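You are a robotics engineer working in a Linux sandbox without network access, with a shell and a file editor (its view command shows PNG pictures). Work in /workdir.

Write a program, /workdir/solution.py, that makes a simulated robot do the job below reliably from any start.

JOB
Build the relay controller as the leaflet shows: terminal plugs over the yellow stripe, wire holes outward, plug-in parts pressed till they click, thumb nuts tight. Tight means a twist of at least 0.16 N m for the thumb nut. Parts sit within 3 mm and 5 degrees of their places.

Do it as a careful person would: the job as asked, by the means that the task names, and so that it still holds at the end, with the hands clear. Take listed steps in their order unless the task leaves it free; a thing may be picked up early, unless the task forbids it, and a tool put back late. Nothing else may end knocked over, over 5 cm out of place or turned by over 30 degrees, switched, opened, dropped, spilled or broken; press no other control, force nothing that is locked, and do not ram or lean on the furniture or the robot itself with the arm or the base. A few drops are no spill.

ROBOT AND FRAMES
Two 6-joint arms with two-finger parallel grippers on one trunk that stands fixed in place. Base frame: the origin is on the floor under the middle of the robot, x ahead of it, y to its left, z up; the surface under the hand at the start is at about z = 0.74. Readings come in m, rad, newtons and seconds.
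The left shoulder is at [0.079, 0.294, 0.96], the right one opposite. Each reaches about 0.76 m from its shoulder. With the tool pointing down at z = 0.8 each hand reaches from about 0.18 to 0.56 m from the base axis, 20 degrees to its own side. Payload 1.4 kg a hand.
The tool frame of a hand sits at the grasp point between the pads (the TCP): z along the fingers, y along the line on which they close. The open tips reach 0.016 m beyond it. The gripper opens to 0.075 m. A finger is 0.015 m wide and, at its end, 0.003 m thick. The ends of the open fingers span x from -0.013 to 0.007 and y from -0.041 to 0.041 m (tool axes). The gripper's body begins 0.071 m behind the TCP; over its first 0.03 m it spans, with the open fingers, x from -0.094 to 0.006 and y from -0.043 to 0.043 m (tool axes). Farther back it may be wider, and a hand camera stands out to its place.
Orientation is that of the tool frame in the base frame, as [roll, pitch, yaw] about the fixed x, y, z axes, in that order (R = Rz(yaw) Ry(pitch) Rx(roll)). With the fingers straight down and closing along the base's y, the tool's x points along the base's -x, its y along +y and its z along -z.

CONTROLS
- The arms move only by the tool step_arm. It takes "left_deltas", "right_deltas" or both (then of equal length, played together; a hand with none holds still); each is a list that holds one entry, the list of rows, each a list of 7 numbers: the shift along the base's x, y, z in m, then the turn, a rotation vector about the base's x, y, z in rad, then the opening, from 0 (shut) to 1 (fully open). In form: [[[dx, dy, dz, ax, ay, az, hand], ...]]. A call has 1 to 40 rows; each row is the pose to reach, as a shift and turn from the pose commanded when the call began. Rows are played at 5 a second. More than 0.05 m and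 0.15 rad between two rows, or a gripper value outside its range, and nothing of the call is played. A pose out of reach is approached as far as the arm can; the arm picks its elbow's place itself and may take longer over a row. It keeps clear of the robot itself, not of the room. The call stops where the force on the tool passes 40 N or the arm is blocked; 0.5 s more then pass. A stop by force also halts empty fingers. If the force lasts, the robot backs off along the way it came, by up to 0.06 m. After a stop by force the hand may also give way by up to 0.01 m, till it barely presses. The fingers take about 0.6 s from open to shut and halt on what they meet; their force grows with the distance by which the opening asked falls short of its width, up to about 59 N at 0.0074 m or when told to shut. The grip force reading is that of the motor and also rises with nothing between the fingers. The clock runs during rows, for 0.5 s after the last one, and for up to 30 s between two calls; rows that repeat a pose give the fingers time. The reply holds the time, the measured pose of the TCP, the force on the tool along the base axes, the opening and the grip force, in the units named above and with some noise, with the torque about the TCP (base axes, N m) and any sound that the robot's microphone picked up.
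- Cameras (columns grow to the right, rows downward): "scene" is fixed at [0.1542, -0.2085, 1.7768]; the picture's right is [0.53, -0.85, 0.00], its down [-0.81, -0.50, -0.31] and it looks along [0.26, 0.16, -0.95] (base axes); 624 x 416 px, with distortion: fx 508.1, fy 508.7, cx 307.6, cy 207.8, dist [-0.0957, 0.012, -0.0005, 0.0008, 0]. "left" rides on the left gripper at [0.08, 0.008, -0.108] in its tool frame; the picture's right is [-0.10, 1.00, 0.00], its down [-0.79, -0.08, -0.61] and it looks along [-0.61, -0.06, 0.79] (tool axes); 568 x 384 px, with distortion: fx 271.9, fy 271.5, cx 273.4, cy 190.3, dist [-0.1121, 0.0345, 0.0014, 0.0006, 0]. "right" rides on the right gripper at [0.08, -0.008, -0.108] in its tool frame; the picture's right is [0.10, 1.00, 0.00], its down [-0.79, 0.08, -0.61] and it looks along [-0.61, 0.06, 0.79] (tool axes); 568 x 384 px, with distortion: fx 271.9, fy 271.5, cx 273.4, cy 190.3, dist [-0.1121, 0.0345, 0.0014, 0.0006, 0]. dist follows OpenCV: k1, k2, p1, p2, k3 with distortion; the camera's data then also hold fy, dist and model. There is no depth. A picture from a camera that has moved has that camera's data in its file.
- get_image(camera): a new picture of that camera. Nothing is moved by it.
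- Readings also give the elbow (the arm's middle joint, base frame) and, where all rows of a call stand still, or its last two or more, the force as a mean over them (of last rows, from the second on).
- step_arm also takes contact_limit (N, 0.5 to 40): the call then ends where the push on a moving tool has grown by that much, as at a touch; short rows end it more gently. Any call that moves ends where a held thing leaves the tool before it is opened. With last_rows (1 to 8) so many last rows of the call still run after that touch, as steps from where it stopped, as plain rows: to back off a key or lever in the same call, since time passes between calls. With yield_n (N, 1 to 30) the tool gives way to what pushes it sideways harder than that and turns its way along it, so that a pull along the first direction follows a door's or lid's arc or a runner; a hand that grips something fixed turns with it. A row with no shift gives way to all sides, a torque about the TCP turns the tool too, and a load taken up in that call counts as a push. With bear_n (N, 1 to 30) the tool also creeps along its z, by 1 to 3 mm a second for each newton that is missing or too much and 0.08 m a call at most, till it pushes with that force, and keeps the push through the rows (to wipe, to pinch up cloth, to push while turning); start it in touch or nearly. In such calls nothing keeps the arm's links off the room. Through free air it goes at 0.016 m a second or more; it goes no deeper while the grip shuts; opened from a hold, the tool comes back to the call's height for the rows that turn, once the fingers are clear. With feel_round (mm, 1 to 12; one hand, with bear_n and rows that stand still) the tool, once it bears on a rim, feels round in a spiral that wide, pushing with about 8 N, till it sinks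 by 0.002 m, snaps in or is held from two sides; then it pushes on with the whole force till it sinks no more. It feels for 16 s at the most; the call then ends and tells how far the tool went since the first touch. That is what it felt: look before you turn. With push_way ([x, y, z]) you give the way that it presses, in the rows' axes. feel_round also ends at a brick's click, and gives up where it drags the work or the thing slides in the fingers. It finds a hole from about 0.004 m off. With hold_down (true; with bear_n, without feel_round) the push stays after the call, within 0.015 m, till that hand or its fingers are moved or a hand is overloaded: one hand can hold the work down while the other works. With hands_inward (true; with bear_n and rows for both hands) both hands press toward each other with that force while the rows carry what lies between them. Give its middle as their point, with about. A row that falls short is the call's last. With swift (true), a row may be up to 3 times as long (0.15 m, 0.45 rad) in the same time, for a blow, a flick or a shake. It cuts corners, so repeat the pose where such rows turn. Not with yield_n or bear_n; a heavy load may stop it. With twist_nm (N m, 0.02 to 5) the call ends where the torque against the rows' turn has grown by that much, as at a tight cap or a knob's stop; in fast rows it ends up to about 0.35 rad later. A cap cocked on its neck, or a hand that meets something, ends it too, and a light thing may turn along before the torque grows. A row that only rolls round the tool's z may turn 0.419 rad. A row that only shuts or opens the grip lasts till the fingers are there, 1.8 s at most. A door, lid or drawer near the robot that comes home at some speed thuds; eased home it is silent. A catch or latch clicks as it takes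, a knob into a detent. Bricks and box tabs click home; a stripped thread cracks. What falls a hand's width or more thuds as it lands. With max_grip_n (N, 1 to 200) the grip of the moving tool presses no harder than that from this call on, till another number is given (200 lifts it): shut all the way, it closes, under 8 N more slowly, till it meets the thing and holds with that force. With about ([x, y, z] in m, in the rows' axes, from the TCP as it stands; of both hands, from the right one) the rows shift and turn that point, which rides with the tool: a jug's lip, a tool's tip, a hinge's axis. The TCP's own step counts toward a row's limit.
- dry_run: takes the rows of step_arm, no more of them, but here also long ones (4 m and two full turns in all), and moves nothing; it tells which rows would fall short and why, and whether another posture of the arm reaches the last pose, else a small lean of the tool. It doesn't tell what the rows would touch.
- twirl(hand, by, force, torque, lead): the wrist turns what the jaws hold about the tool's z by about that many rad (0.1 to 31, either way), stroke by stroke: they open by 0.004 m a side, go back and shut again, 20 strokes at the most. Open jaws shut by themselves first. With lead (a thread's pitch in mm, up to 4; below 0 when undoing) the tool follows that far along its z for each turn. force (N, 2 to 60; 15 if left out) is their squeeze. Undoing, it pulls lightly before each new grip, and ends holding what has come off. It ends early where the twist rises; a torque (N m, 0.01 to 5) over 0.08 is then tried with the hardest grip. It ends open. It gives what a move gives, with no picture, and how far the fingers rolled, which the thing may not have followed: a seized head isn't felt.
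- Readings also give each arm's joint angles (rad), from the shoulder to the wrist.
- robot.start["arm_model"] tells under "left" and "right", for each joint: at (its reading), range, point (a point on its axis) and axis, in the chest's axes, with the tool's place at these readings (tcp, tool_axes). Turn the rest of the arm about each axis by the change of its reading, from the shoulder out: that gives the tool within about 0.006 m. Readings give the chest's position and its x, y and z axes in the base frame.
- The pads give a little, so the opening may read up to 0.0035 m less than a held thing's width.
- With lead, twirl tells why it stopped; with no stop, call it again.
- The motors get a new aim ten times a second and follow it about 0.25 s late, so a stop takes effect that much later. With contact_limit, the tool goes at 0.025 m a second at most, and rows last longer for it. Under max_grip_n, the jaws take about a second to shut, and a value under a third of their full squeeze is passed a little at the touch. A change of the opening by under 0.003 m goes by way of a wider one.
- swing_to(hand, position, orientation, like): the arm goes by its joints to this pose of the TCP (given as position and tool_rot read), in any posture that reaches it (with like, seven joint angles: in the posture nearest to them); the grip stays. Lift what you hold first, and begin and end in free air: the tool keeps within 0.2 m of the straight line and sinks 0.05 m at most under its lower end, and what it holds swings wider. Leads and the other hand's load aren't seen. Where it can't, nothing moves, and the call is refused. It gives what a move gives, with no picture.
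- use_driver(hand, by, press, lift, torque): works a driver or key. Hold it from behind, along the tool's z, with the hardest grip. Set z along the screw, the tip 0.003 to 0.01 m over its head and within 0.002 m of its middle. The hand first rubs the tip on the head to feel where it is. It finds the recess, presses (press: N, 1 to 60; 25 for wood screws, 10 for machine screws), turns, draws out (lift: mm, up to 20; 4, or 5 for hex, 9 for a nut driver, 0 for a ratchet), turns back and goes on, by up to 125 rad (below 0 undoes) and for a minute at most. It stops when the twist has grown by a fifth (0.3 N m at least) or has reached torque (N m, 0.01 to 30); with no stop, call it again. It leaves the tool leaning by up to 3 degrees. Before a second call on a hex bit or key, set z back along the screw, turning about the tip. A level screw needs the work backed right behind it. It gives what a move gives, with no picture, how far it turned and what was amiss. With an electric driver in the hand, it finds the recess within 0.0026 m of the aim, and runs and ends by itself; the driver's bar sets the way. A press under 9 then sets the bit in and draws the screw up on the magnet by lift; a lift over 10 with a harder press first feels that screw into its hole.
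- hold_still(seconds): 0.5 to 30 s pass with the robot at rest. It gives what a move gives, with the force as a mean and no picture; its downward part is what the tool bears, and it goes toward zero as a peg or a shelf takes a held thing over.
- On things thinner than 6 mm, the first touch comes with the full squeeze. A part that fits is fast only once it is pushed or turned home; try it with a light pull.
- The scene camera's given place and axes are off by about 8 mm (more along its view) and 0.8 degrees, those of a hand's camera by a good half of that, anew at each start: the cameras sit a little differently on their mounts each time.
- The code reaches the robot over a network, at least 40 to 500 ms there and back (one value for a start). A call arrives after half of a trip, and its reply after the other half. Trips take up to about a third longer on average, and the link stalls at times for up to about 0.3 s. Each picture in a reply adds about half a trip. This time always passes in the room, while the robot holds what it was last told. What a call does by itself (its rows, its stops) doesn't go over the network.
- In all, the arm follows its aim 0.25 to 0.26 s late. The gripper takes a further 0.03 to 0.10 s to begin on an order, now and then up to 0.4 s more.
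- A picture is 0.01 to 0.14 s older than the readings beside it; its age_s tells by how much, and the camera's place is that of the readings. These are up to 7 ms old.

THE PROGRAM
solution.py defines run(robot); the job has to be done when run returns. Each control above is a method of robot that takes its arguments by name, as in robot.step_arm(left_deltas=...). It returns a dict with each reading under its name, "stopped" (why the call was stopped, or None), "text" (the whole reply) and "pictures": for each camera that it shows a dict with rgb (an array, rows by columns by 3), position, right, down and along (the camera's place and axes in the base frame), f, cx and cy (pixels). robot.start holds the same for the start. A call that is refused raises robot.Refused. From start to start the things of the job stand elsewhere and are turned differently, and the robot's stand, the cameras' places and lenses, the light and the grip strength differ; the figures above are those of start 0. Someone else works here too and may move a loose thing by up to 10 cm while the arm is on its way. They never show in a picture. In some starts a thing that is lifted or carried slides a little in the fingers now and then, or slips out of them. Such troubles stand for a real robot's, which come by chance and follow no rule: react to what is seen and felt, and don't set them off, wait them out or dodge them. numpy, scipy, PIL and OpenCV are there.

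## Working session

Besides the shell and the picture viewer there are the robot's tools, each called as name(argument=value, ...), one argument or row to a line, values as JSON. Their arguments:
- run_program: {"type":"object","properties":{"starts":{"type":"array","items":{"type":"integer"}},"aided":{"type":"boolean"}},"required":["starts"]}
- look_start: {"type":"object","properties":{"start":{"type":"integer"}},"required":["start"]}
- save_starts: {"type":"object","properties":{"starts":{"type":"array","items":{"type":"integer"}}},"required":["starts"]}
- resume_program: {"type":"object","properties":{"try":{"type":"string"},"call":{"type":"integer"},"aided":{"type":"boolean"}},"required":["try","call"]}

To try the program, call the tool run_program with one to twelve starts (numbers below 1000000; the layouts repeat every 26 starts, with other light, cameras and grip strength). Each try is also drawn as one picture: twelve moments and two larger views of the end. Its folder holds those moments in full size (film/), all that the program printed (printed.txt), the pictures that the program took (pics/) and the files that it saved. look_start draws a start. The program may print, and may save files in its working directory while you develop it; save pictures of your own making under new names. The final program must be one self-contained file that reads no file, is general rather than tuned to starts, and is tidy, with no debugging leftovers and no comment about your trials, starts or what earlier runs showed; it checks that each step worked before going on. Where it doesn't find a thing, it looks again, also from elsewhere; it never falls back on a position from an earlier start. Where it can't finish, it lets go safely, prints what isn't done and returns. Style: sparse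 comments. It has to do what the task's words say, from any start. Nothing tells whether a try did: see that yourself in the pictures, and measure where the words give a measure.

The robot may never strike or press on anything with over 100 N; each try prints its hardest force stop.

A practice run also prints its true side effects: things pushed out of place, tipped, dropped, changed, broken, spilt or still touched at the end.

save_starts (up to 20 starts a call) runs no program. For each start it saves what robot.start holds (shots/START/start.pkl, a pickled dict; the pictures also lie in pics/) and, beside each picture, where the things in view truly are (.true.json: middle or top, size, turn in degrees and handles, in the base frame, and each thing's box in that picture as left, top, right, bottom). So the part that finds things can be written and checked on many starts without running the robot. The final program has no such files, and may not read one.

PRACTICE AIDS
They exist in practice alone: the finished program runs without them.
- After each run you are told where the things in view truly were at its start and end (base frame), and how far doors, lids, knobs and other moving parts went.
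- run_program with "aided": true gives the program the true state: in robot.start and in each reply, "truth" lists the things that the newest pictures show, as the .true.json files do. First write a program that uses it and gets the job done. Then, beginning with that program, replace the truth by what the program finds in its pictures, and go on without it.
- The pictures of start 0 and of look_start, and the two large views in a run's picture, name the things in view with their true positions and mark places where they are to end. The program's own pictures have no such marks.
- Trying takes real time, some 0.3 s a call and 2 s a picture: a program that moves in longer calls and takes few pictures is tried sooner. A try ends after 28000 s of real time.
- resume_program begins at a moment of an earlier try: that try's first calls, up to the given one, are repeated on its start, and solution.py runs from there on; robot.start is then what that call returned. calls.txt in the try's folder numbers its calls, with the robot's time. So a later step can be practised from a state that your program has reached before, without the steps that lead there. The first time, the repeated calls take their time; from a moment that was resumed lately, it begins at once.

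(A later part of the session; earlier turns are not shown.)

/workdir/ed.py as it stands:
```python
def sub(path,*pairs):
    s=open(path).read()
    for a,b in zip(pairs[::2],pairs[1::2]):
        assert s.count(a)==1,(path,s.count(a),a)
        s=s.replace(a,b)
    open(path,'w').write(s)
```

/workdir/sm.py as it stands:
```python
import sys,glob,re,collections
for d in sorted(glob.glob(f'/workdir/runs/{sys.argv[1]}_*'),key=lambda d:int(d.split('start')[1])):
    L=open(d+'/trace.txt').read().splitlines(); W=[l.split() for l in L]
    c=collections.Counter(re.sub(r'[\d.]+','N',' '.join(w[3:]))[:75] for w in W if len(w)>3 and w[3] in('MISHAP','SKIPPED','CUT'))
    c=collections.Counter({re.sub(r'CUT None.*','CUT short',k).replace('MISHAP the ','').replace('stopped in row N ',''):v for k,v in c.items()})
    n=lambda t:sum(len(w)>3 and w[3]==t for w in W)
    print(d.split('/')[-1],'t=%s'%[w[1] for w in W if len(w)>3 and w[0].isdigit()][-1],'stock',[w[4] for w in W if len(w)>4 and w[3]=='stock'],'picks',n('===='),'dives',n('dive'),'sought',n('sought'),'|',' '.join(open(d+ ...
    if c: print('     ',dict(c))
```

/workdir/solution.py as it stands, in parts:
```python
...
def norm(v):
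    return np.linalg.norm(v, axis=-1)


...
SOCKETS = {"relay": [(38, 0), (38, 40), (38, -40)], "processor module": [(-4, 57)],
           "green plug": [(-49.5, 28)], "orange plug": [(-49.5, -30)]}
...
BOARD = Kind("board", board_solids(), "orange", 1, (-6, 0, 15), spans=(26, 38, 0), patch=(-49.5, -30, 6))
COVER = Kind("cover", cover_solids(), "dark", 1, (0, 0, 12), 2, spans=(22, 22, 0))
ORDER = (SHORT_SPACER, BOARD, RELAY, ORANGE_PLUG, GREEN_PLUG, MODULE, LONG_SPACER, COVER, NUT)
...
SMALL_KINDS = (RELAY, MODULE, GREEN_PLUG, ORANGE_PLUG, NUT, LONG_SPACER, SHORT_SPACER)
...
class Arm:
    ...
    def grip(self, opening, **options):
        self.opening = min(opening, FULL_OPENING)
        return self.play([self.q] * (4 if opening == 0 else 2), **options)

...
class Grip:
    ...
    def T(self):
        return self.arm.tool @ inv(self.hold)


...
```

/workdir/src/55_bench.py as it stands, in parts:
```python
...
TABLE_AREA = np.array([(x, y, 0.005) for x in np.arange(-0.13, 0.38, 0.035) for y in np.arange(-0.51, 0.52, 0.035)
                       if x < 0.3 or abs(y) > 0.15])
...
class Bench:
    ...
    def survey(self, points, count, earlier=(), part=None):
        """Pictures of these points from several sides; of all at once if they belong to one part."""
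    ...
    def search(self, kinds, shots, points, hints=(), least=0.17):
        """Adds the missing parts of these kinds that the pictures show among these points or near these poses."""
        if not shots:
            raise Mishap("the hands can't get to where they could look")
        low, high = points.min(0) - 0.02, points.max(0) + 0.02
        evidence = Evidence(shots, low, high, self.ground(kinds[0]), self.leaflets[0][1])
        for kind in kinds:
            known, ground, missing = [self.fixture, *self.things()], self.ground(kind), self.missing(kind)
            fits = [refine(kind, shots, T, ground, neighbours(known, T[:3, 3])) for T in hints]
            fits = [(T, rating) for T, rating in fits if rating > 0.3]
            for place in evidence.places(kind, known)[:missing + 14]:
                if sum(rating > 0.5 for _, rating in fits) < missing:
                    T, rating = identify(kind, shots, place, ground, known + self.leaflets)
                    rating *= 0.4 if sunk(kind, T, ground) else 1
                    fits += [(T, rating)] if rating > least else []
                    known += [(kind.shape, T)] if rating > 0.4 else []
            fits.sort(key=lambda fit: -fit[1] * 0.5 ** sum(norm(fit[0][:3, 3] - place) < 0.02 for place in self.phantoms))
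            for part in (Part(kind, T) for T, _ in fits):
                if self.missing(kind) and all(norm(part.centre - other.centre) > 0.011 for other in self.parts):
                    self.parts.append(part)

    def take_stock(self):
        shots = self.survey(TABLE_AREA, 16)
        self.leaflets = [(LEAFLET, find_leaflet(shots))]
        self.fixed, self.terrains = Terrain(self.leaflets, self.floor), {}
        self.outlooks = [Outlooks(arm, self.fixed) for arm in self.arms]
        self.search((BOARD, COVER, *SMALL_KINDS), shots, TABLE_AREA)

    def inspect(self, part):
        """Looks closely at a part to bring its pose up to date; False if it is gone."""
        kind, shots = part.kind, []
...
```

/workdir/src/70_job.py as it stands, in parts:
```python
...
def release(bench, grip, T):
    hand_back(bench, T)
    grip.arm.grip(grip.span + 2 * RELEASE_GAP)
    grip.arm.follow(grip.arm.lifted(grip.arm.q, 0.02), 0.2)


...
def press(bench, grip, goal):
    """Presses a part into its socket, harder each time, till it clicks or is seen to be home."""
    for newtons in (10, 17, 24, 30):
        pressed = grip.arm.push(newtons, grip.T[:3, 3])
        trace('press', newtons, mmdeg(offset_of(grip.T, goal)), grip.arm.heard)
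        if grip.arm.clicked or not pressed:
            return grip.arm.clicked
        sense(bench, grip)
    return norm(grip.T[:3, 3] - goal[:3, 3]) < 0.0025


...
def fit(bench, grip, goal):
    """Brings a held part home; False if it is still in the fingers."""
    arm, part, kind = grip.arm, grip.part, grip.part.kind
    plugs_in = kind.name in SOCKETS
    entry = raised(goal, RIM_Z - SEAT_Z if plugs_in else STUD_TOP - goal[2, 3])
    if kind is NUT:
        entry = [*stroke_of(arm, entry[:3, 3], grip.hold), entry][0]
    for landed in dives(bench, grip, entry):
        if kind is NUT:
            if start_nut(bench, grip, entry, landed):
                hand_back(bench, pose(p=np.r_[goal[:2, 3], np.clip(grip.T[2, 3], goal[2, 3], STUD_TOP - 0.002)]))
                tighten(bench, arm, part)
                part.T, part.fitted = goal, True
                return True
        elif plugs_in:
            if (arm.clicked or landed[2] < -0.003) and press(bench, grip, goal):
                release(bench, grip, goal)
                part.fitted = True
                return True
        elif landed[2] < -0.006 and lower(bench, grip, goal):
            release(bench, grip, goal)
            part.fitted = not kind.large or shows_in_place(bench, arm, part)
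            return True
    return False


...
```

```bash
cd /workdir; cat > e21.py <<'EOF'
from ed import sub
sub('src/55_bench.py', '''        self.search((BOARD, COVER, *SMALL_KINDS), shots, TABLE_AREA)
''', '''        self.search((BOARD, COVER, *SMALL_KINDS), shots, TABLE_AREA)
        if any(map(self.missing, ORDER)):
            self.search((BOARD, COVER, *SMALL_KINDS), self.survey(TABLE_AREA, 16), TABLE_AREA)
''')
sub('src/55_bench.py', '''        for kind in kinds:
            known,''', '''        for kind in filter(self.missing, kinds):
            known,''')
sub('src/70_job.py', '(10, 17, 24, 30)', '(10, 17, 24)')
sub('src/70_job.py', '''    return norm(grip.T[:3, 3] - goal[:3, 3]) < 0.0025
''', '''    return norm((grip.T[:3, 3] - goal[:3, 3]) * (1, 1, 2)) < 0.003
''')
sub('src/70_job.py', '''        elif plugs_in:
            if (arm.clicked or landed[2] < -0.003) and press(bench, grip, goal):
                release(bench, grip, goal)
                part.fitted = True
                return True
        elif landed''', '''        elif plugs_in and (arm.clicked or landed[2] < -0.003):
            if press(bench, grip, goal):
                release(bench, grip, goal)
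                part.fitted = True
                return True
            jams += 1
            if jams == 3:
                break
        elif not plugs_in and landed''')
sub('src/70_job.py', '''    plugs_in = kind.name in SOCKETS
''', '''    plugs_in, jams = kind.name in SOCKETS, 0
''')
EOF
python3 e21.py; cat src/*.py dev/log.py > solution.py; python3 -c "import solution"; cat dev/log.py; cp -r src bak/src_021; sed -n '/^def fit(/,/^# ---/p' src/70_job.py
```

```text
# ---- development logger
import pickle as _pk, time as _tm, os as _os, traceback as _tb
_LOG = [None]


def _fmt(a):
    if isinstance(a, np.ndarray) and a.shape == (4, 4):
        return '<%.1f %.1f %.1f | %.1f %.1f %.1f>' % (*a[:3, 3] * 1e3, *Rotation.from_matrix(a[:3, :3]).as_euler('xyz', degrees=True))
    if isinstance(a, np.ndarray): return '[' + ' '.join('%.1f' % x for x in a.ravel()) + ']'
    return '%.3f' % a if isinstance(a, (float, np.floating)) else str(a)


def trace(*a):
    r = _LOG[0]
    with open('trace.txt', 'a') as f:
        f.write('%4d %6.1f %s ' % (r.n, r.time, (r.pic or '').split('_')[0]) + ' '.join(_fmt(x) for x in a) + '\n')


def mmdeg(o):
    return np.r_[o[:3] * 1e3, o[3:] / DEG]


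class _Log:
    def __init__(self, robot):
        self._r = robot; self.start = robot.start; self.Refused = robot.Refused
        self._f = open('log.pkl', 'wb'); self._dump('start', {}, robot.start); self.n = 0; self.last = robot.start; self.t0 = _tm.time(); self.wall = 0
        self.pic = None; self.time = 0

    def _dump(self, name, kw, r):
        r = dict(r); r['pictures'] = {c: {k: v for k, v in p.items() if k != 'rgb'} for c, p in r.get('pictures', {}).items()}
        if name == 'get_image':
            fs = sorted((f for f in _os.listdir('pics') if f.endswith(kw['camera'] + '.png')), key=lambda f: int(f.split('_')[0]))
            self.pic = r['file'] = fs[-1] if fs else None
        _pk.dump((name, kw, r), self._f); self._f.flush()

    def note(self, tag, data):
        _pk.dump(('note', tag, data), self._f); self._f.flush()

    def __getattr__(self, name):
        fn = getattr(self._r, name)

        def call(**kw):
            if self.n > 1500 or _tm.time() - self.t0 > 5400: raise RuntimeError('cutoff')
            t = _tm.time(); r = fn(**kw); self.wall += _tm.time() - t; self.n += 1; self.last = r; self.time = r.get('time', self.time)
            self._dump(name, kw, r)
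            return r
        return call


_look = Bench.look


def _look2(self, arm, held=()):
    s = _look(self, arm, held)
    _LOG[0].note('shot', dict(file=_LOG[0].pic, hand=arm.hand, T=s.T, tool=s.tool, gain=s.gain, share=s.share, focal=s.focal, centre=s.centre, dist=s.dist,
                              mount=arm.camera.mount, width=arm.width, q=arm.q, trim=arm.trim, held=[T for _, T in held], leaflet=self.leaflets[0][1],
                              parts=[(p.kind.name, p.T, p.fitted) for p in self.parts]))
    return s


Bench.look = _look2
_run = run


def run(robot):
    import warnings; warnings.filterwarnings('ignore', message='Gimbal')
    r = _LOG[0] = _Log(robot)
    try:
        _run(r)
    except Exception:
        trace(_tb.format_exc()); print(_tb.format_exc()[-60:])
    finally:
        print('wall %.0f calls %.0f cpu %.0f' % (_tm.time() - r.t0, r.wall, _tm.process_time()))
def fit(bench, grip, goal):
    """Brings a held part home; False if it is still in the fingers."""
    arm, part, kind = grip.arm, grip.part, grip.part.kind
    plugs_in, jams = kind.name in SOCKETS, 0
    entry = raised(goal, RIM_Z - SEAT_Z if plugs_in else STUD_TOP - goal[2, 3])
    if kind is NUT:
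        entry = [*stroke_of(arm, entry[:3, 3], grip.hold), entry][0]
    for landed in dives(bench, grip, entry):
        if kind is NUT:
            if start_nut(bench, grip, entry, landed):
                hand_back(bench, pose(p=np.r_[goal[:2, 3], np.clip(grip.T[2, 3], goal[2, 3], STUD_TOP - 0.002)]))
                tighten(bench, arm, part)
                part.T, part.fitted = goal, True
                return True
        elif plugs_in and (arm.clicked or landed[2] < -0.003):
            if press(bench, grip, goal):
                release(bench, grip, goal)
                part.fitted = True
                return True
            jams += 1
            if jams == 3:
                break
        elif not plugs_in and landed[2] < -0.006 and lower(bench, grip, goal):
            release(bench, grip, goal)
            part.fitted = not kind.large or shows_in_place(bench, arm, part)
            return True
    return False


# ---------------------------------------------------------------- the job
```

run_program(
  starts=[182,184,185,188,189,191,194,195,197,198,199,202],
)

```text
start 182: the program ran to its end; ended at 1679 s after 1007 calls; force stops 0; side effects: none; picture: runs/021_start182/film.png
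truly, at the start (base frame, m): short spacer middle [0.463, -0.242, 0.754], turned 123.0 degrees; long spacer middle [0.238, -0.048, 0.759], turned -54.0 degrees; short spacer middle [0.499, -0.149, 0.754], turned -11.0 degrees; long spacer middle [0.442, -0.313, 0.767], turned -42.0 degrees; short spacer middle [0.539, -0.111, 0.754], turned 79.0 degrees; long spacer middle [0.243, -0.197, 0.759], turned -44.0 degrees; short spacer middle [0.565, -0.162, 0.746], turned -2.0 degrees; long spacer middle [0.608, -0.339, 0.759], turned -75.0 degrees; main board middle [0.381, 0.374, 0.761], turned 174.0 degrees; clear cover middle [0.332, -0.25, 0.767], turned -90.0 degrees; plug-in relay middle [0.677, 0.229, 0.755], turned 83.0 degrees; plug-in relay middle [0.457, 0.206, 0.763], turned -5.0 degrees; plug-in relay middle [0.574, 0.088, 0.75], turned 0.0 degrees; green terminal plug middle [0.484, 0.078, 0.758], turned -27.0 degrees; orange terminal plug middle [0.533, -0.058, 0.758], turned -33.0 degrees; processor module middle [0.624, 0.273, 0.749], turned -14.0 degrees
truly, at the end (base frame, m): short spacer middle [0.399, -0.086, 0.759], turned -11.0 degrees; long spacer middle [0.295, 0.075, 0.785], turned 21.0 degrees; short spacer middle [0.294, -0.085, 0.759], turned 111.0 degrees; long spacer middle [0.294, -0.085, 0.785], turned -92.0 degrees; long spacer middle [0.399, -0.085, 0.785], turned -132.0 degrees; long spacer middle [0.399, 0.074, 0.785], turned -168.0 degrees; main board middle [0.346, -0.005, 0.778], turned -90.0 degrees; clear cover middle [0.346, -0.006, 0.815], turned -90.0 degrees; plug-in relay middle [0.384, -0.045, 0.785], turned 90.0 degrees; plug-in relay middle [0.384, 0.035, 0.785], turned 90.0 degrees; plug-in relay middle [0.384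, -0.005, 0.785], turned -90.0 degrees; green terminal plug middle [0.297, 0.023, 0.78], turned -90.0 degrees; orange terminal plug middle [0.297, -0.035, 0.78], turned -90.0 degrees; processor module middle [0.342, 0.052, 0.779], turned -90.0 degrees; thumb nut middle [0.399, -0.086, 0.815], turned -62.0 degrees; thumb nut middle [0.399, 0.074, 0.815], turned -34.0 degrees
The controller is built.
wall 3415 calls 3356 cpu 57

start 184: the program ran to its end; ended at 1658 s after 1011 calls; force stops 0; side effects: none; picture: runs/021_start184/film.png
truly, at the start (base frame, m): short spacer middle [0.479, -0.028, 0.754], turned 28.0 degrees; long spacer middle [0.523, 0.043, 0.767], turned 141.0 degrees; short spacer middle [0.447, 0.115, 0.754], turned 77.0 degrees; long spacer middle [0.49, -0.233, 0.767], turned -28.0 degrees; short spacer middle [0.532, 0.077, 0.754], turned -70.0 degrees; long spacer middle [0.415, -0.113, 0.767], turned -19.0 degrees; short spacer middle [0.603, -0.266, 0.746], turned 129.0 degrees; long spacer middle [0.474, -0.092, 0.767], turned 179.0 degrees; main board middle [0.341, 0.416, 0.763], turned 122.0 degrees; clear cover middle [0.353, -0.294, 0.764], turned 53.0 degrees; plug-in relay middle [0.454, 0.165, 0.763], turned -26.0 degrees; plug-in relay middle [0.576, -0.039, 0.755], turned -14.0 degrees; plug-in relay middle [0.225, 0.232, 0.755], turned 149.0 degrees; green terminal plug middle [0.489, 0.366, 0.758], turned 57.0 degrees; orange terminal plug middle [0.53, -0.008, 0.758], turned 75.0 degrees; processor module middle [0.541, 0.212, 0.757], turned -109.0 degrees
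truly, at the end (base frame, m): long spacer middle [0.399, -0.036, 0.785], turned 6.0 degrees; long spacer middle [0.294, -0.035, 0.785], turned -175.0 degrees; long spacer middle [0.295, 0.125, 0.785], turned 4.0 degrees; main board middle [0.348, 0.045, 0.778], turned -90.0 degrees; clear cover middle [0.347, 0.045, 0.815], turned 90.0 degrees; plug-in relay middle [0.386, 0.085, 0.785], turned -90.0 degrees; plug-in relay middle [0.386, 0.005, 0.785], turned 89.0 degrees; plug-in relay middle [0.386, 0.045, 0.785], turned 90.0 degrees; green terminal plug middle [0.299, 0.074, 0.78], turned -90.0 degrees; orange terminal plug middle [0.299, 0.016, 0.78], turned -90.0 degrees; processor module middle [0.344, 0.102, 0.779], turned -91.0 degrees; thumb nut middle [0.4, 0.125, 0.815], turned 168.0 degrees; thumb nut middle [0.294, -0.035, 0.815], turned 178.0 degrees; thumb nut middle [0.399, -0.035, 0.815], turned 163.0 degrees; thumb nut middle [0.295, 0.125, 0.815], turned 144.0 degrees; label feeder middle [0.32, 0.822, 0.777], turned 180.0 degrees
The controller is built.
wall 3356 calls 3285 cpu 58

start 185: the program ran to its end; ended at 1648 s after 996 calls; force stops 0; side effects: none; picture: runs/021_start185/film.png
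truly, at the start (base frame, m): short spacer middle [0.499, 0.096, 0.754], turned -52.0 degrees; long spacer middle [0.515, -0.157, 0.767], turned 105.0 degrees; short spacer middle [0.552, -0.383, 0.754], turned -40.0 degrees; long spacer middle [0.35, -0.164, 0.767], turned -77.0 degrees; short spacer middle [0.562, -0.137, 0.754], turned -109.0 degrees; long spacer middle [0.689, -0.298, 0.759], turned 14.0 degrees; short spacer middle [0.288, -0.167, 0.746], turned -7.0 degrees; long spacer middle [0.61, -0.41, 0.759], turned -108.0 degrees; main board middle [0.382, 0.24, 0.769], turned -90.0 degrees; clear cover middle [0.389, -0.294, 0.767], turned 72.0 degrees; plug-in relay middle [0.563, 0.319, 0.763], turned 26.0 degrees; plug-in relay middle [0.48, 0.29, 0.763], turned -90.0 degrees; plug-in relay middle [0.62, -0.107, 0.758], turned -109.0 degrees; green terminal plug middle [0.659, 0.335, 0.75], turned -14.0 degrees; orange terminal plug middle [0.515, 0.41, 0.752], turned 82.0 degrees; processor module middle [0.492, 0.148, 0.757], turned 71.0 degrees
truly, at the end (base frame, m): long spacer middle [0.449, -0.085, 0.785], turned 125.0 degrees; short spacer middle [0.344, -0.085, 0.759], turned -179.0 degrees; long spacer middle [0.344, -0.085, 0.785], turned -69.0 degrees; short spacer middle [0.448, -0.085, 0.759], turned 68.0 degrees; long spacer middle [0.45, 0.075, 0.785], turned 54.0 degrees; main board middle [0.397, -0.004, 0.778], turned -90.0 degrees; clear cover middle [0.396, -0.005, 0.815], turned 90.0 degrees; plug-in relay middle [0.435, -0.004, 0.785], turned -90.0 degrees; plug-in relay middle [0.435, 0.036, 0.785], turned -90.0 degrees; plug-in relay middle [0.435, -0.044, 0.785], turned -90.0 degrees; green terminal plug middle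 [0.348, 0.024, 0.78], turned -90.0 degrees; orange terminal plug middle [0.348, -0.034, 0.78], turned -90.0 degrees; processor module middle [0.393, 0.053, 0.779], turned -90.0 degrees; thumb nut middle [0.344, -0.085, 0.815], turned 128.0 degrees; thumb nut middle [0.449, 0.075, 0.815], turned -8.0 degrees; thumb nut middle [0.449, -0.085, 0.815], turned -114.0 degrees
The controller is built.
wall 3691 calls 3639 cpu 53

start 188: the program ran to its end; ended at 1660 s after 1002 calls; force stops 0; side effects: none; picture: runs/021_start188/film.png
truly, at the start (base frame, m): short spacer middle [0.452, -0.286, 0.754], turned 40.0 degrees; long spacer middle [0.569, 0.224, 0.759], turned 20.0 degrees; short spacer middle [0.239, -0.165, 0.746], turned 90.0 degrees; long spacer middle [0.486, 0.0, 0.767], turned -112.0 degrees; short spacer middle [0.531, 0.01, 0.754], turned -47.0 degrees; long spacer middle [0.515, -0.305, 0.767], turned -147.0 degrees; short spacer middle [0.381, -0.323, 0.754], turned 104.0 degrees; long spacer middle [0.547, -0.094, 0.767], turned -151.0 degrees; main board middle [0.326, 0.387, 0.766], turned 4.0 degrees; clear cover middle [0.332, -0.2, 0.767], turned -90.0 degrees; plug-in relay middle [0.255, 0.243, 0.763], turned 147.0 degrees; plug-in relay middle [0.586, 0.328, 0.755], turned -112.0 degrees; plug-in relay middle [0.349, 0.223, 0.763], turned -83.0 degrees; green terminal plug middle [0.523, 0.28, 0.758], turned -64.0 degrees; orange terminal plug middle [0.571, 0.058, 0.747], turned -118.0 degrees; processor module middle [0.466, 0.439, 0.756], turned -131.0 degrees
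truly, at the end (base frame, m): short spacer middle [0.4, -0.035, 0.759], turned 92.0 degrees; long spacer middle [0.295, 0.125, 0.785], turned -36.0 degrees; long spacer middle [0.399, -0.034, 0.785], turned 102.0 degrees; long spacer middle [0.295, -0.034, 0.785], turned 97.0 degrees; short spacer middle [0.294, -0.035, 0.759], turned 76.0 degrees; main board middle [0.347, 0.046, 0.778], turned -90.0 degrees; clear cover middle [0.346, 0.045, 0.815], turned -90.0 degrees; plug-in relay middle [0.385, 0.046, 0.785], turned 90.0 degrees; plug-in relay middle [0.385, 0.006, 0.785], turned -90.0 degrees; plug-in relay middle [0.385, 0.086, 0.785], turned -90.0 degrees; green terminal plug middle [0.298, 0.074, 0.78], turned -90.0 degrees; orange terminal plug middle [0.298, 0.016, 0.78], turned -90.0 degrees; processor module middle [0.343, 0.103, 0.779], turned -90.0 degrees; thumb nut middle [0.399, -0.034, 0.815], turned -18.0 degrees; thumb nut middle [0.295, 0.126, 0.815], turned -96.0 degrees; thumb nut middle [0.4, 0.126, 0.815], turned 40.0 degrees
The controller is built.
wall 3641 calls 3586 cpu 55

start 189: the program ran to its end; ended at 1896 s after 1285 calls; force stops 0; side effects: none; picture: runs/021_start189/film.png
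truly, at the start (base frame, m): short spacer middle [0.573, -0.217, 0.746], turned -82.0 degrees; long spacer middle [0.236, -0.282, 0.759], turned -28.0 degrees; short spacer middle [0.232, -0.171, 0.746], turned -85.0 degrees; long spacer middle [0.54, -0.105, 0.767], turned 114.0 degrees; short spacer middle [0.544, -0.191, 0.754], turned -82.0 degrees; long spacer middle [0.447, -0.528, 0.767], turned -103.0 degrees; short spacer middle [0.47, -0.273, 0.754], turned -177.0 degrees; long spacer middle [0.461, -0.237, 0.767], turned 28.0 degrees; main board middle [0.295, 0.105, 0.769], turned -107.0 degrees; clear cover middle [0.288, -0.458, 0.767], turned -84.0 degrees; plug-in relay middle [0.404, 0.264, 0.75], turned 24.0 degrees; plug-in relay middle [0.491, -0.049, 0.763], turned 161.0 degrees; plug-in relay middle [0.443, 0.213, 0.763], turned 177.0 degrees; green terminal plug middle [0.435, 0.126, 0.758], turned 108.0 degrees; orange terminal plug middle [0.489, 0.191, 0.758], turned 138.0 degrees; processor module middle [0.469, 0.033, 0.757], turned -116.0 degrees
truly, at the end (base frame, m): short spacer middle [0.294, -0.234, 0.759], turned -152.0 degrees; long spacer middle [0.294, -0.075, 0.785], turned -95.0 degrees; long spacer middle [0.295, -0.235, 0.785], turned 69.0 degrees; long spacer middle [0.4, -0.234, 0.785], turned 35.0 degrees; main board middle [0.347, -0.154, 0.778], turned -90.0 degrees; clear cover middle [0.348, -0.155, 0.815], turned 90.0 degrees; plug-in relay middle [0.385, -0.154, 0.785], turned 89.0 degrees; plug-in relay middle [0.385, -0.194, 0.785], turned -90.0 degrees; plug-in relay middle [0.386, -0.114, 0.785], turned 90.0 degrees; green terminal plug middle [0.299, -0.126, 0.78], turned -90.0 degrees; orange terminal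 plug middle [0.298, -0.184, 0.78], turned -90.0 degrees; processor module middle [0.344, -0.097, 0.779], turned -90.0 degrees; thumb nut middle [0.399, -0.235, 0.815], turned 2.0 degrees; thumb nut middle [0.294, -0.235, 0.815], turned 157.0 degrees; thumb nut middle [0.294, -0.075, 0.815], turned 0.0 degrees; order label middle [0.32, 0.655, 0.816], turned 180.0 degrees
The controller is built.
wall 3679 calls 3584 cpu 82

start 191: the program ran to its end; ended at 1591 s after 1064 calls; force stops 0; side effects: none; picture: runs/021_start191/film.png
truly, at the start (base frame, m): short spacer middle [0.573, -0.255, 0.746], turned -6.0 degrees; long spacer middle [0.699, -0.361, 0.759], turned 150.0 degrees; short spacer middle [0.413, -0.195, 0.754], turned -148.0 degrees; long spacer middle [0.564, -0.069, 0.759], turned -89.0 degrees; short spacer middle [0.24, -0.351, 0.746], turned 167.0 degrees; long spacer middle [0.565, -0.36, 0.759], turned 69.0 degrees; short spacer middle [0.623, -0.331, 0.746], turned -164.0 degrees; long spacer middle [0.488, -0.4, 0.767], turned -27.0 degrees; main board middle [0.37, 0.33, 0.762], turned 138.0 degrees; clear cover middle [0.347, -0.319, 0.767], turned -101.0 degrees; plug-in relay middle [0.515, 0.286, 0.763], turned 174.0 degrees; plug-in relay middle [0.622, 0.189, 0.755], turned -21.0 degrees; plug-in relay middle [0.403, 0.107, 0.763], turned 100.0 degrees; green terminal plug middle [0.548, 0.206, 0.758], turned 106.0 degrees; orange terminal plug middle [0.545, -0.019, 0.758], turned -70.0 degrees; processor module middle [0.234, -0.113, 0.753], turned 165.0 degrees
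truly, at the end (base frame, m): short spacer middle [0.295, -0.136, 0.759], turned 104.0 degrees; long spacer middle [0.4, 0.024, 0.785], turned 137.0 degrees; short spacer middle [0.4, -0.135, 0.759], turned -127.0 degrees; long spacer middle [0.295, 0.025, 0.785], turned -47.0 degrees; long spacer middle [0.295, -0.136, 0.785], turned 143.0 degrees; long spacer middle [0.4, -0.136, 0.785], turned 14.0 degrees; main board middle [0.348, -0.056, 0.778], turned -90.0 degrees; clear cover middle [0.347, -0.056, 0.815], turned -90.0 degrees; plug-in relay middle [0.386, -0.056, 0.785], turned 90.0 degrees; plug-in relay middle [0.386, -0.096, 0.785], turned -91.0 degrees; plug-in relay middle [0.386, -0.016, 0.785], turned 90.0 degrees; green terminal plug middle [0.299, -0.028, 0.78], turned -90.0 degrees; processor module middle [0.344, 0.001, 0.779], turned -90.0 degrees; thumb nut middle [0.4, 0.024, 0.815], turned -44.0 degrees; thumb nut middle [0.4, -0.136, 0.815], turned 165.0 degrees; thumb nut middle [0.295, -0.135, 0.815], turned -147.0 degrees
The controller is built.
wall 3383 calls 3308 cpu 63

start 194: the program ran to its end; ended at 1461 s after 949 calls; force stops 0; side effects: none; picture: runs/021_start194/film.png
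truly, at the start (base frame, m): short spacer middle [0.682, -0.357, 0.746], turned 166.0 degrees; long spacer middle [0.55, -0.01, 0.767], turned 137.0 degrees; short spacer middle [0.549, -0.195, 0.754], turned -124.0 degrees; long spacer middle [0.534, -0.458, 0.767], turned 175.0 degrees; short spacer middle [0.494, -0.21, 0.754], turned 54.0 degrees; long spacer middle [0.601, -0.417, 0.767], turned 109.0 degrees; short spacer middle [0.627, -0.192, 0.746], turned -78.0 degrees; long spacer middle [0.477, -0.483, 0.767], turned -34.0 degrees; main board middle [0.337, 0.179, 0.769], turned -102.0 degrees; clear cover middle [0.363, -0.385, 0.767], turned 89.0 degrees; plug-in relay middle [0.477, 0.151, 0.763], turned 38.0 degrees; plug-in relay middle [0.275, 0.021, 0.75], turned 129.0 degrees; plug-in relay middle [0.657, 0.231, 0.755], turned 9.0 degrees; green terminal plug middle [0.554, 0.046, 0.758], turned 13.0 degrees; orange terminal plug middle [0.584, 0.265, 0.758], turned 30.0 degrees; processor module middle [0.536, 0.099, 0.757], turned -82.0 degrees
truly, at the end (base frame, m): long spacer middle [0.449, -0.027, 0.785], turned 112.0 degrees; long spacer middle [0.345, -0.025, 0.785], turned -113.0 degrees; short spacer middle [0.345, -0.186, 0.759], turned 22.0 degrees; long spacer middle [0.449, -0.186, 0.785], turned -64.0 degrees; short spacer middle [0.449, -0.187, 0.759], turned 70.0 degrees; long spacer middle [0.344, -0.185, 0.785], turned -153.0 degrees; main board middle [0.396, -0.106, 0.778], turned -90.0 degrees; clear cover middle [0.396, -0.105, 0.815], turned -90.0 degrees; plug-in relay middle [0.434, -0.066, 0.785], turned 90.0 degrees; plug-in relay middle [0.434, -0.146, 0.785], turned 89.0 degrees; plug-in relay middle [0.434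, -0.106, 0.785], turned -91.0 degrees; green terminal plug middle [0.347, -0.077, 0.78], turned -90.0 degrees; orange terminal plug middle [0.347, -0.135, 0.78], turned -90.0 degrees; processor module middle [0.393, -0.049, 0.779], turned -90.0 degrees; thumb nut middle [0.449, -0.186, 0.815], turned -173.0 degrees; thumb nut middle [0.344, -0.185, 0.815], turned 127.0 degrees
The controller is built.
wall 3121 calls 3070 cpu 50

start 195: the program ran to its end; ended at 1404 s after 954 calls; force stops 0; side effects: none; picture: runs/021_start195/film.png
truly, at the start (base frame, m): short spacer middle [0.575, 0.002, 0.746], turned 176.0 degrees; long spacer middle [0.442, -0.087, 0.767], turned -71.0 degrees; short spacer middle [0.401, -0.412, 0.754], turned -6.0 degrees; long spacer middle [0.541, -0.102, 0.767], turned 0.0 degrees; short spacer middle [0.48, -0.406, 0.754], turned 169.0 degrees; long spacer middle [0.564, -0.041, 0.759], turned -140.0 degrees; short spacer middle [0.589, -0.298, 0.746], turned 96.0 degrees; long spacer middle [0.501, -0.254, 0.767], turned -140.0 degrees; main board middle [0.308, 0.148, 0.769], turned 0.0 degrees; clear cover middle [0.316, -0.32, 0.767], turned 174.0 degrees; plug-in relay middle [0.491, 0.186, 0.763], turned -21.0 degrees; plug-in relay middle [0.571, 0.249, 0.755], turned 85.0 degrees; plug-in relay middle [0.512, 0.25, 0.763], turned 22.0 degrees; green terminal plug middle [0.469, 0.324, 0.758], turned 1.0 degrees; orange terminal plug middle [0.569, 0.098, 0.75], turned -25.0 degrees; processor module middle [0.56, -0.197, 0.755], turned -118.0 degrees
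truly, at the end (base frame, m): long spacer middle [0.399, -0.135, 0.785], turned 107.0 degrees; short spacer middle [0.399, -0.134, 0.759], turned 29.0 degrees; long spacer middle [0.294, 0.025, 0.785], turned 46.0 degrees; short spacer middle [0.293, -0.134, 0.759], turned -35.0 degrees; long spacer middle [0.399, 0.025, 0.785], turned 87.0 degrees; long spacer middle [0.295, -0.134, 0.785], turned -13.0 degrees; main board middle [0.347, -0.055, 0.778], turned -90.0 degrees; clear cover middle [0.347, -0.054, 0.815], turned 90.0 degrees; plug-in relay middle [0.385, -0.015, 0.785], turned -90.0 degrees; plug-in relay middle [0.385, -0.095, 0.785], turned 90.0 degrees; plug-in relay middle [0.385, -0.055, 0.785], turned -90.0 degrees; green terminal plug middle [0.298, -0.027, 0.78], turned -90.0 degrees; orange terminal plug middle [0.298, -0.085, 0.78], turned -90.0 degrees; processor module middle [0.343, 0.002, 0.779], turned -91.0 degrees; thumb nut middle [0.294, -0.134, 0.815], turned -44.0 degrees; thumb nut middle [0.399, -0.135, 0.815], turned -118.0 degrees
The controller is built.
wall 3068 calls 3001 cpu 54

start 197: the program ran to its end; ended at 1729 s after 1004 calls; force stops 0; side effects: none; picture: runs/021_start197/film.png
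truly, at the start (base frame, m): short spacer middle [0.517, 0.012, 0.754], turned -81.0 degrees; long spacer middle [0.241, -0.291, 0.759], turned 25.0 degrees; short spacer middle [0.459, -0.047, 0.754], turned 163.0 degrees; long spacer middle [0.466, -0.487, 0.767], turned 175.0 degrees; short spacer middle [0.59, -0.384, 0.746], turned -49.0 degrees; long spacer middle [0.505, -0.09, 0.767], turned -157.0 degrees; short spacer middle [0.346, -0.287, 0.754], turned 45.0 degrees; long spacer middle [0.418, -0.317, 0.767], turned 23.0 degrees; main board middle [0.332, 0.09, 0.769], turned -90.0 degrees; clear cover middle [0.337, -0.467, 0.766], turned -160.0 degrees; plug-in relay middle [0.492, 0.072, 0.763], turned 69.0 degrees; plug-in relay middle [0.48, -0.223, 0.763], turned 163.0 degrees; plug-in relay middle [0.578, 0.173, 0.75], turned 38.0 degrees; green terminal plug middle [0.239, 0.044, 0.75], turned 80.0 degrees; orange terminal plug middle [0.7, 0.122, 0.75], turned 23.0 degrees; processor module middle [0.567, 0.06, 0.754], turned 36.0 degrees
truly, at the end (base frame, m): short spacer middle [0.294, -0.235, 0.759], turned -45.0 degrees; long spacer middle [0.399, -0.075, 0.785], turned 7.0 degrees; short spacer middle [0.4, -0.075, 0.759], turned -10.0 degrees; long spacer middle [0.295, -0.074, 0.785], turned -95.0 degrees; short spacer middle [0.294, -0.074, 0.759], turned 164.0 degrees; long spacer middle [0.294, -0.235, 0.785], turned 24.0 degrees; short spacer middle [0.399, -0.235, 0.759], turned -158.0 degrees; long spacer middle [0.399, -0.235, 0.785], turned -158.0 degrees; main board middle [0.346, -0.154, 0.778], turned -90.0 degrees; clear cover middle [0.346, -0.154, 0.815], turned -90.0 degrees; plug-in relay middle [0.384, -0.154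, 0.785], turned 90.0 degrees; plug-in relay middle [0.384, -0.194, 0.785], turned -91.0 degrees; plug-in relay middle [0.385, -0.114, 0.785], turned -91.0 degrees; green terminal plug middle [0.298, -0.126, 0.78], turned -90.0 degrees; orange terminal plug middle [0.297, -0.184, 0.78], turned -91.0 degrees; processor module middle [0.343, -0.097, 0.779], turned -91.0 degrees
The controller is built.
wall 3519 calls 3460 cpu 59

start 198: the program ran to its end; ended at 1683 s after 970 calls; force stops 0; side effects: none; picture: runs/021_start198/film.png
truly, at the start (base frame, m): short spacer middle [0.555, -0.405, 0.754], turned -151.0 degrees; long spacer middle [0.651, -0.115, 0.767], turned 142.0 degrees; short spacer middle [0.692, -0.414, 0.746], turned 74.0 degrees; long spacer middle [0.551, -0.128, 0.767], turned 27.0 degrees; short spacer middle [0.339, -0.292, 0.746], turned -58.0 degrees; long spacer middle [0.338, -0.191, 0.759], turned 66.0 degrees; short spacer middle [0.589, -0.318, 0.754], turned 33.0 degrees; long spacer middle [0.588, -0.393, 0.767], turned 0.0 degrees; main board middle [0.416, 0.257, 0.768], turned -91.0 degrees; clear cover middle [0.432, -0.3, 0.767], turned -90.0 degrees; plug-in relay middle [0.666, 0.22, 0.755], turned 11.0 degrees; plug-in relay middle [0.641, -0.03, 0.763], turned -160.0 degrees; plug-in relay middle [0.55, 0.334, 0.763], turned -104.0 degrees; green terminal plug middle [0.646, 0.01, 0.758], turned -14.0 degrees; orange terminal plug middle [0.606, 0.329, 0.758], turned 12.0 degrees; processor module middle [0.665, 0.174, 0.754], turned -99.0 degrees
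truly, at the end (base frame, m): short spacer middle [0.394, -0.135, 0.759], turned -87.0 degrees; long spacer middle [0.5, 0.024, 0.785], turned 158.0 degrees; long spacer middle [0.498, -0.135, 0.785], turned 13.0 degrees; long spacer middle [0.393, -0.135, 0.785], turned 57.0 degrees; short spacer middle [0.499, -0.135, 0.759], turned -81.0 degrees; long spacer middle [0.394, 0.025, 0.785], turned -173.0 degrees; main board middle [0.447, -0.055, 0.778], turned -90.0 degrees; clear cover middle [0.446, -0.055, 0.815], turned -90.0 degrees; plug-in relay middle [0.485, -0.055, 0.785], turned -90.0 degrees; plug-in relay middle [0.484, -0.095, 0.785], turned -90.0 degrees; plug-in relay middle [0.485, -0.015, 0.785], turned -91.0 degrees; green terminal plug middle [0.398, -0.027, 0.78], turned -90.0 degrees; processor module middle [0.443, 0.002, 0.779], turned -90.0 degrees; thumb nut middle [0.394, -0.135, 0.815], turned -84.0 degrees; thumb nut middle [0.499, 0.025, 0.815], turned -70.0 degrees; thumb nut middle [0.394, 0.025, 0.815], turned 31.0 degrees
The controller is built.
wall 3770 calls 3721 cpu 49

start 199: the program ran to its end; ended at 1607 s after 1023 calls; force stops 0; side effects: none; picture: runs/021_start199/film.png
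truly, at the start (base frame, m): short spacer middle [0.536, -0.183, 0.754], turned 45.0 degrees; long spacer middle [0.543, -0.116, 0.767], turned -47.0 degrees; short spacer middle [0.542, -0.502, 0.746], turned 180.0 degrees; long spacer middle [0.449, -0.342, 0.767], turned 138.0 degrees; short spacer middle [0.564, -0.322, 0.746], turned 66.0 degrees; long spacer middle [0.465, -0.39, 0.767], turned 26.0 degrees; short spacer middle [0.457, -0.494, 0.754], turned 2.0 degrees; long spacer middle [0.333, -0.288, 0.767], turned 118.0 degrees; main board middle [0.308, 0.109, 0.769], turned 97.0 degrees; clear cover middle [0.32, -0.445, 0.763], turned -132.0 degrees; plug-in relay middle [0.423, 0.32, 0.754], turned -174.0 degrees; plug-in relay middle [0.436, 0.22, 0.763], turned -98.0 degrees; plug-in relay middle [0.427, 0.071, 0.763], turned 101.0 degrees; green terminal plug middle [0.531, 0.245, 0.758], turned 113.0 degrees; orange terminal plug middle [0.651, 0.155, 0.75], turned -12.0 degrees; processor module middle [0.234, -0.123, 0.753], turned -93.0 degrees
truly, at the end (base frame, m): short spacer middle [0.293, -0.185, 0.759], turned -129.0 degrees; long spacer middle [0.4, -0.025, 0.785], turned 166.0 degrees; long spacer middle [0.294, -0.184, 0.785], turned 20.0 degrees; long spacer middle [0.295, -0.025, 0.785], turned -83.0 degrees; short spacer middle [0.399, -0.185, 0.759], turned 46.0 degrees; long spacer middle [0.399, -0.186, 0.785], turned 7.0 degrees; main board middle [0.346, -0.105, 0.778], turned -91.0 degrees; clear cover middle [0.347, -0.105, 0.815], turned -90.0 degrees; plug-in relay middle [0.384, -0.106, 0.785], turned 90.0 degrees; plug-in relay middle [0.385, -0.066, 0.785], turned -90.0 degrees; plug-in relay middle [0.384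, -0.146, 0.785], turned 89.0 degrees; green terminal plug middle [0.298, -0.077, 0.78], turned -91.0 degrees; orange terminal plug middle [0.297, -0.135, 0.78], turned -91.0 degrees; processor module middle [0.343, -0.048, 0.779], turned -91.0 degrees; thumb nut middle [0.399, -0.025, 0.815], turned -35.0 degrees; thumb nut middle [0.294, -0.185, 0.815], turned -36.0 degrees
The controller is built.
wall 3449 calls 3391 cpu 57

start 202: the program ran to its end; ended at 1786 s after 1032 calls; force stops 0; side effects: none; picture: runs/021_start202/film.png
truly, at the start (base frame, m): short spacer middle [0.466, -0.187, 0.754], turned -60.0 degrees; long spacer middle [0.548, 0.075, 0.767], turned 166.0 degrees; short spacer middle [0.536, -0.431, 0.754], turned -134.0 degrees; long spacer middle [0.594, -0.04, 0.767], turned 97.0 degrees; short spacer middle [0.484, -0.266, 0.754], turned -75.0 degrees; long spacer middle [0.686, -0.376, 0.759], turned -170.0 degrees; long spacer middle [0.57, -0.241, 0.767], turned 48.0 degrees; main board middle [0.382, 0.19, 0.769], turned -90.0 degrees; clear cover middle [0.382, -0.3, 0.767], turned -90.0 degrees; plug-in relay middle [0.619, 0.173, 0.759], turned -77.0 degrees; plug-in relay middle [0.28, 0.089, 0.755], turned -114.0 degrees; plug-in relay middle [0.561, 0.006, 0.763], turned 154.0 degrees; green terminal plug middle [0.547, 0.31, 0.758], turned -50.0 degrees; orange terminal plug middle [0.649, 0.285, 0.75], turned -80.0 degrees; processor module middle [0.49, 0.261, 0.757], turned 28.0 degrees; thumb nut middle [0.553, 0.219, 0.755], turned -86.0 degrees
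truly, at the end (base frame, m): long spacer middle [0.344, 0.025, 0.785], turned 112.0 degrees; long spacer middle [0.449, -0.135, 0.785], turned 106.0 degrees; short spacer middle [0.449, -0.136, 0.759], turned 82.0 degrees; long spacer middle [0.45, 0.025, 0.785], turned -153.0 degrees; main board middle [0.396, -0.056, 0.778], turned -90.0 degrees; clear cover middle [0.396, -0.056, 0.815], turned -90.0 degrees; plug-in relay middle [0.434, -0.056, 0.785], turned -90.0 degrees; plug-in relay middle [0.434, -0.096, 0.785], turned -90.0 degrees; plug-in relay middle [0.434, -0.016, 0.785], turned 90.0 degrees; green terminal plug middle [0.347, -0.027, 0.78], turned -90.0 degrees; orange terminal plug middle [0.347, -0.085, 0.78], turned -90.0 degrees; processor module middle [0.392, 0.001, 0.779], turned -91.0 degrees; thumb nut middle [0.344, 0.025, 0.815], turned 31.0 degrees; thumb nut middle [0.449, -0.135, 0.815], turned -25.0 degrees; thumb nut middle [0.344, -0.135, 0.815], turned 19.0 degrees; thumb nut middle [0.449, 0.025, 0.815], turned -14.0 degrees
The controller is built.
wall 3805 calls 3747 cpu 57
```

```bash
cd /workdir; python3 sm.py 021 | cut -c1-220 | head -120
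```

```text
021_start182 t=1672.4 stock ['20'] picks 23 dives 22 sought 0 | The controller is built. wall 3415 calls 3356 cpu 57
021_start184 t=1652.1 stock ['20'] picks 24 dives 20 sought 0 | The controller is built. wall 3356 calls 3285 cpu 58
      {"thumb nut isn't where it was": 1}
021_start185 t=1644.2 stock ['20'] picks 23 dives 22 sought 0 | The controller is built. wall 3691 calls 3639 cpu 53
021_start188 t=1653.9 stock ['20'] picks 23 dives 23 sought 1 | The controller is built. wall 3641 calls 3586 cpu 55
      {"short spacer isn't where it was": 1}
021_start189 t=1889.7 stock ['20'] picks 35 dives 22 sought 4 | The controller is built. wall 3679 calls 3584 cpu 82
      {"short spacer isn't in the fingers": 1, 'CUT short': 1, 'right arm was held up: out of reach': 2, "trunk is in the right arm's way": 1, 'left arm was held up: out of reach': 2, "thumb nut isn't in the fingers": 3}
021_start191 t=1587.0 stock ['20'] picks 26 dives 21 sought 1 | The controller is built. wall 3383 calls 3308 cpu 63
      {'CUT (left hand): the held thing left the tool; the command': 1, 'left arm was held up: (left hand): the held thi': 1, 'CUT short': 1, 'right arm was held up: out of reach': 1}
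021_start194 t=1456.3 stock ['20'] picks 22 dives 20 sought 0 | The controller is built. wall 3121 calls 3070 cpu 50
021_start195 t=1397.9 stock ['20'] picks 22 dives 21 sought 1 | The controller is built. wall 3068 calls 3001 cpu 54
      {"relay isn't where it was": 1}
021_start197 t=1725.1 stock ['20'] picks 22 dives 21 sought 1 | The controller is built. wall 3519 calls 3460 cpu 59
021_start198 t=1678.1 stock ['20'] picks 21 dives 21 sought 1 | The controller is built. wall 3770 calls 3721 cpu 49
021_start199 t=1603.2 stock ['20'] picks 25 dives 24 sought 1 | The controller is built. wall 3449 calls 3391 cpu 57
      {"short spacer isn't in the fingers": 1, "processor module isn't where it was": 1}
021_start202 t=1781.2 stock ['20'] picks 24 dives 21 sought 1 | The controller is built. wall 3805 calls 3747 cpu 57
      {"short spacer isn't where it was": 1}
```

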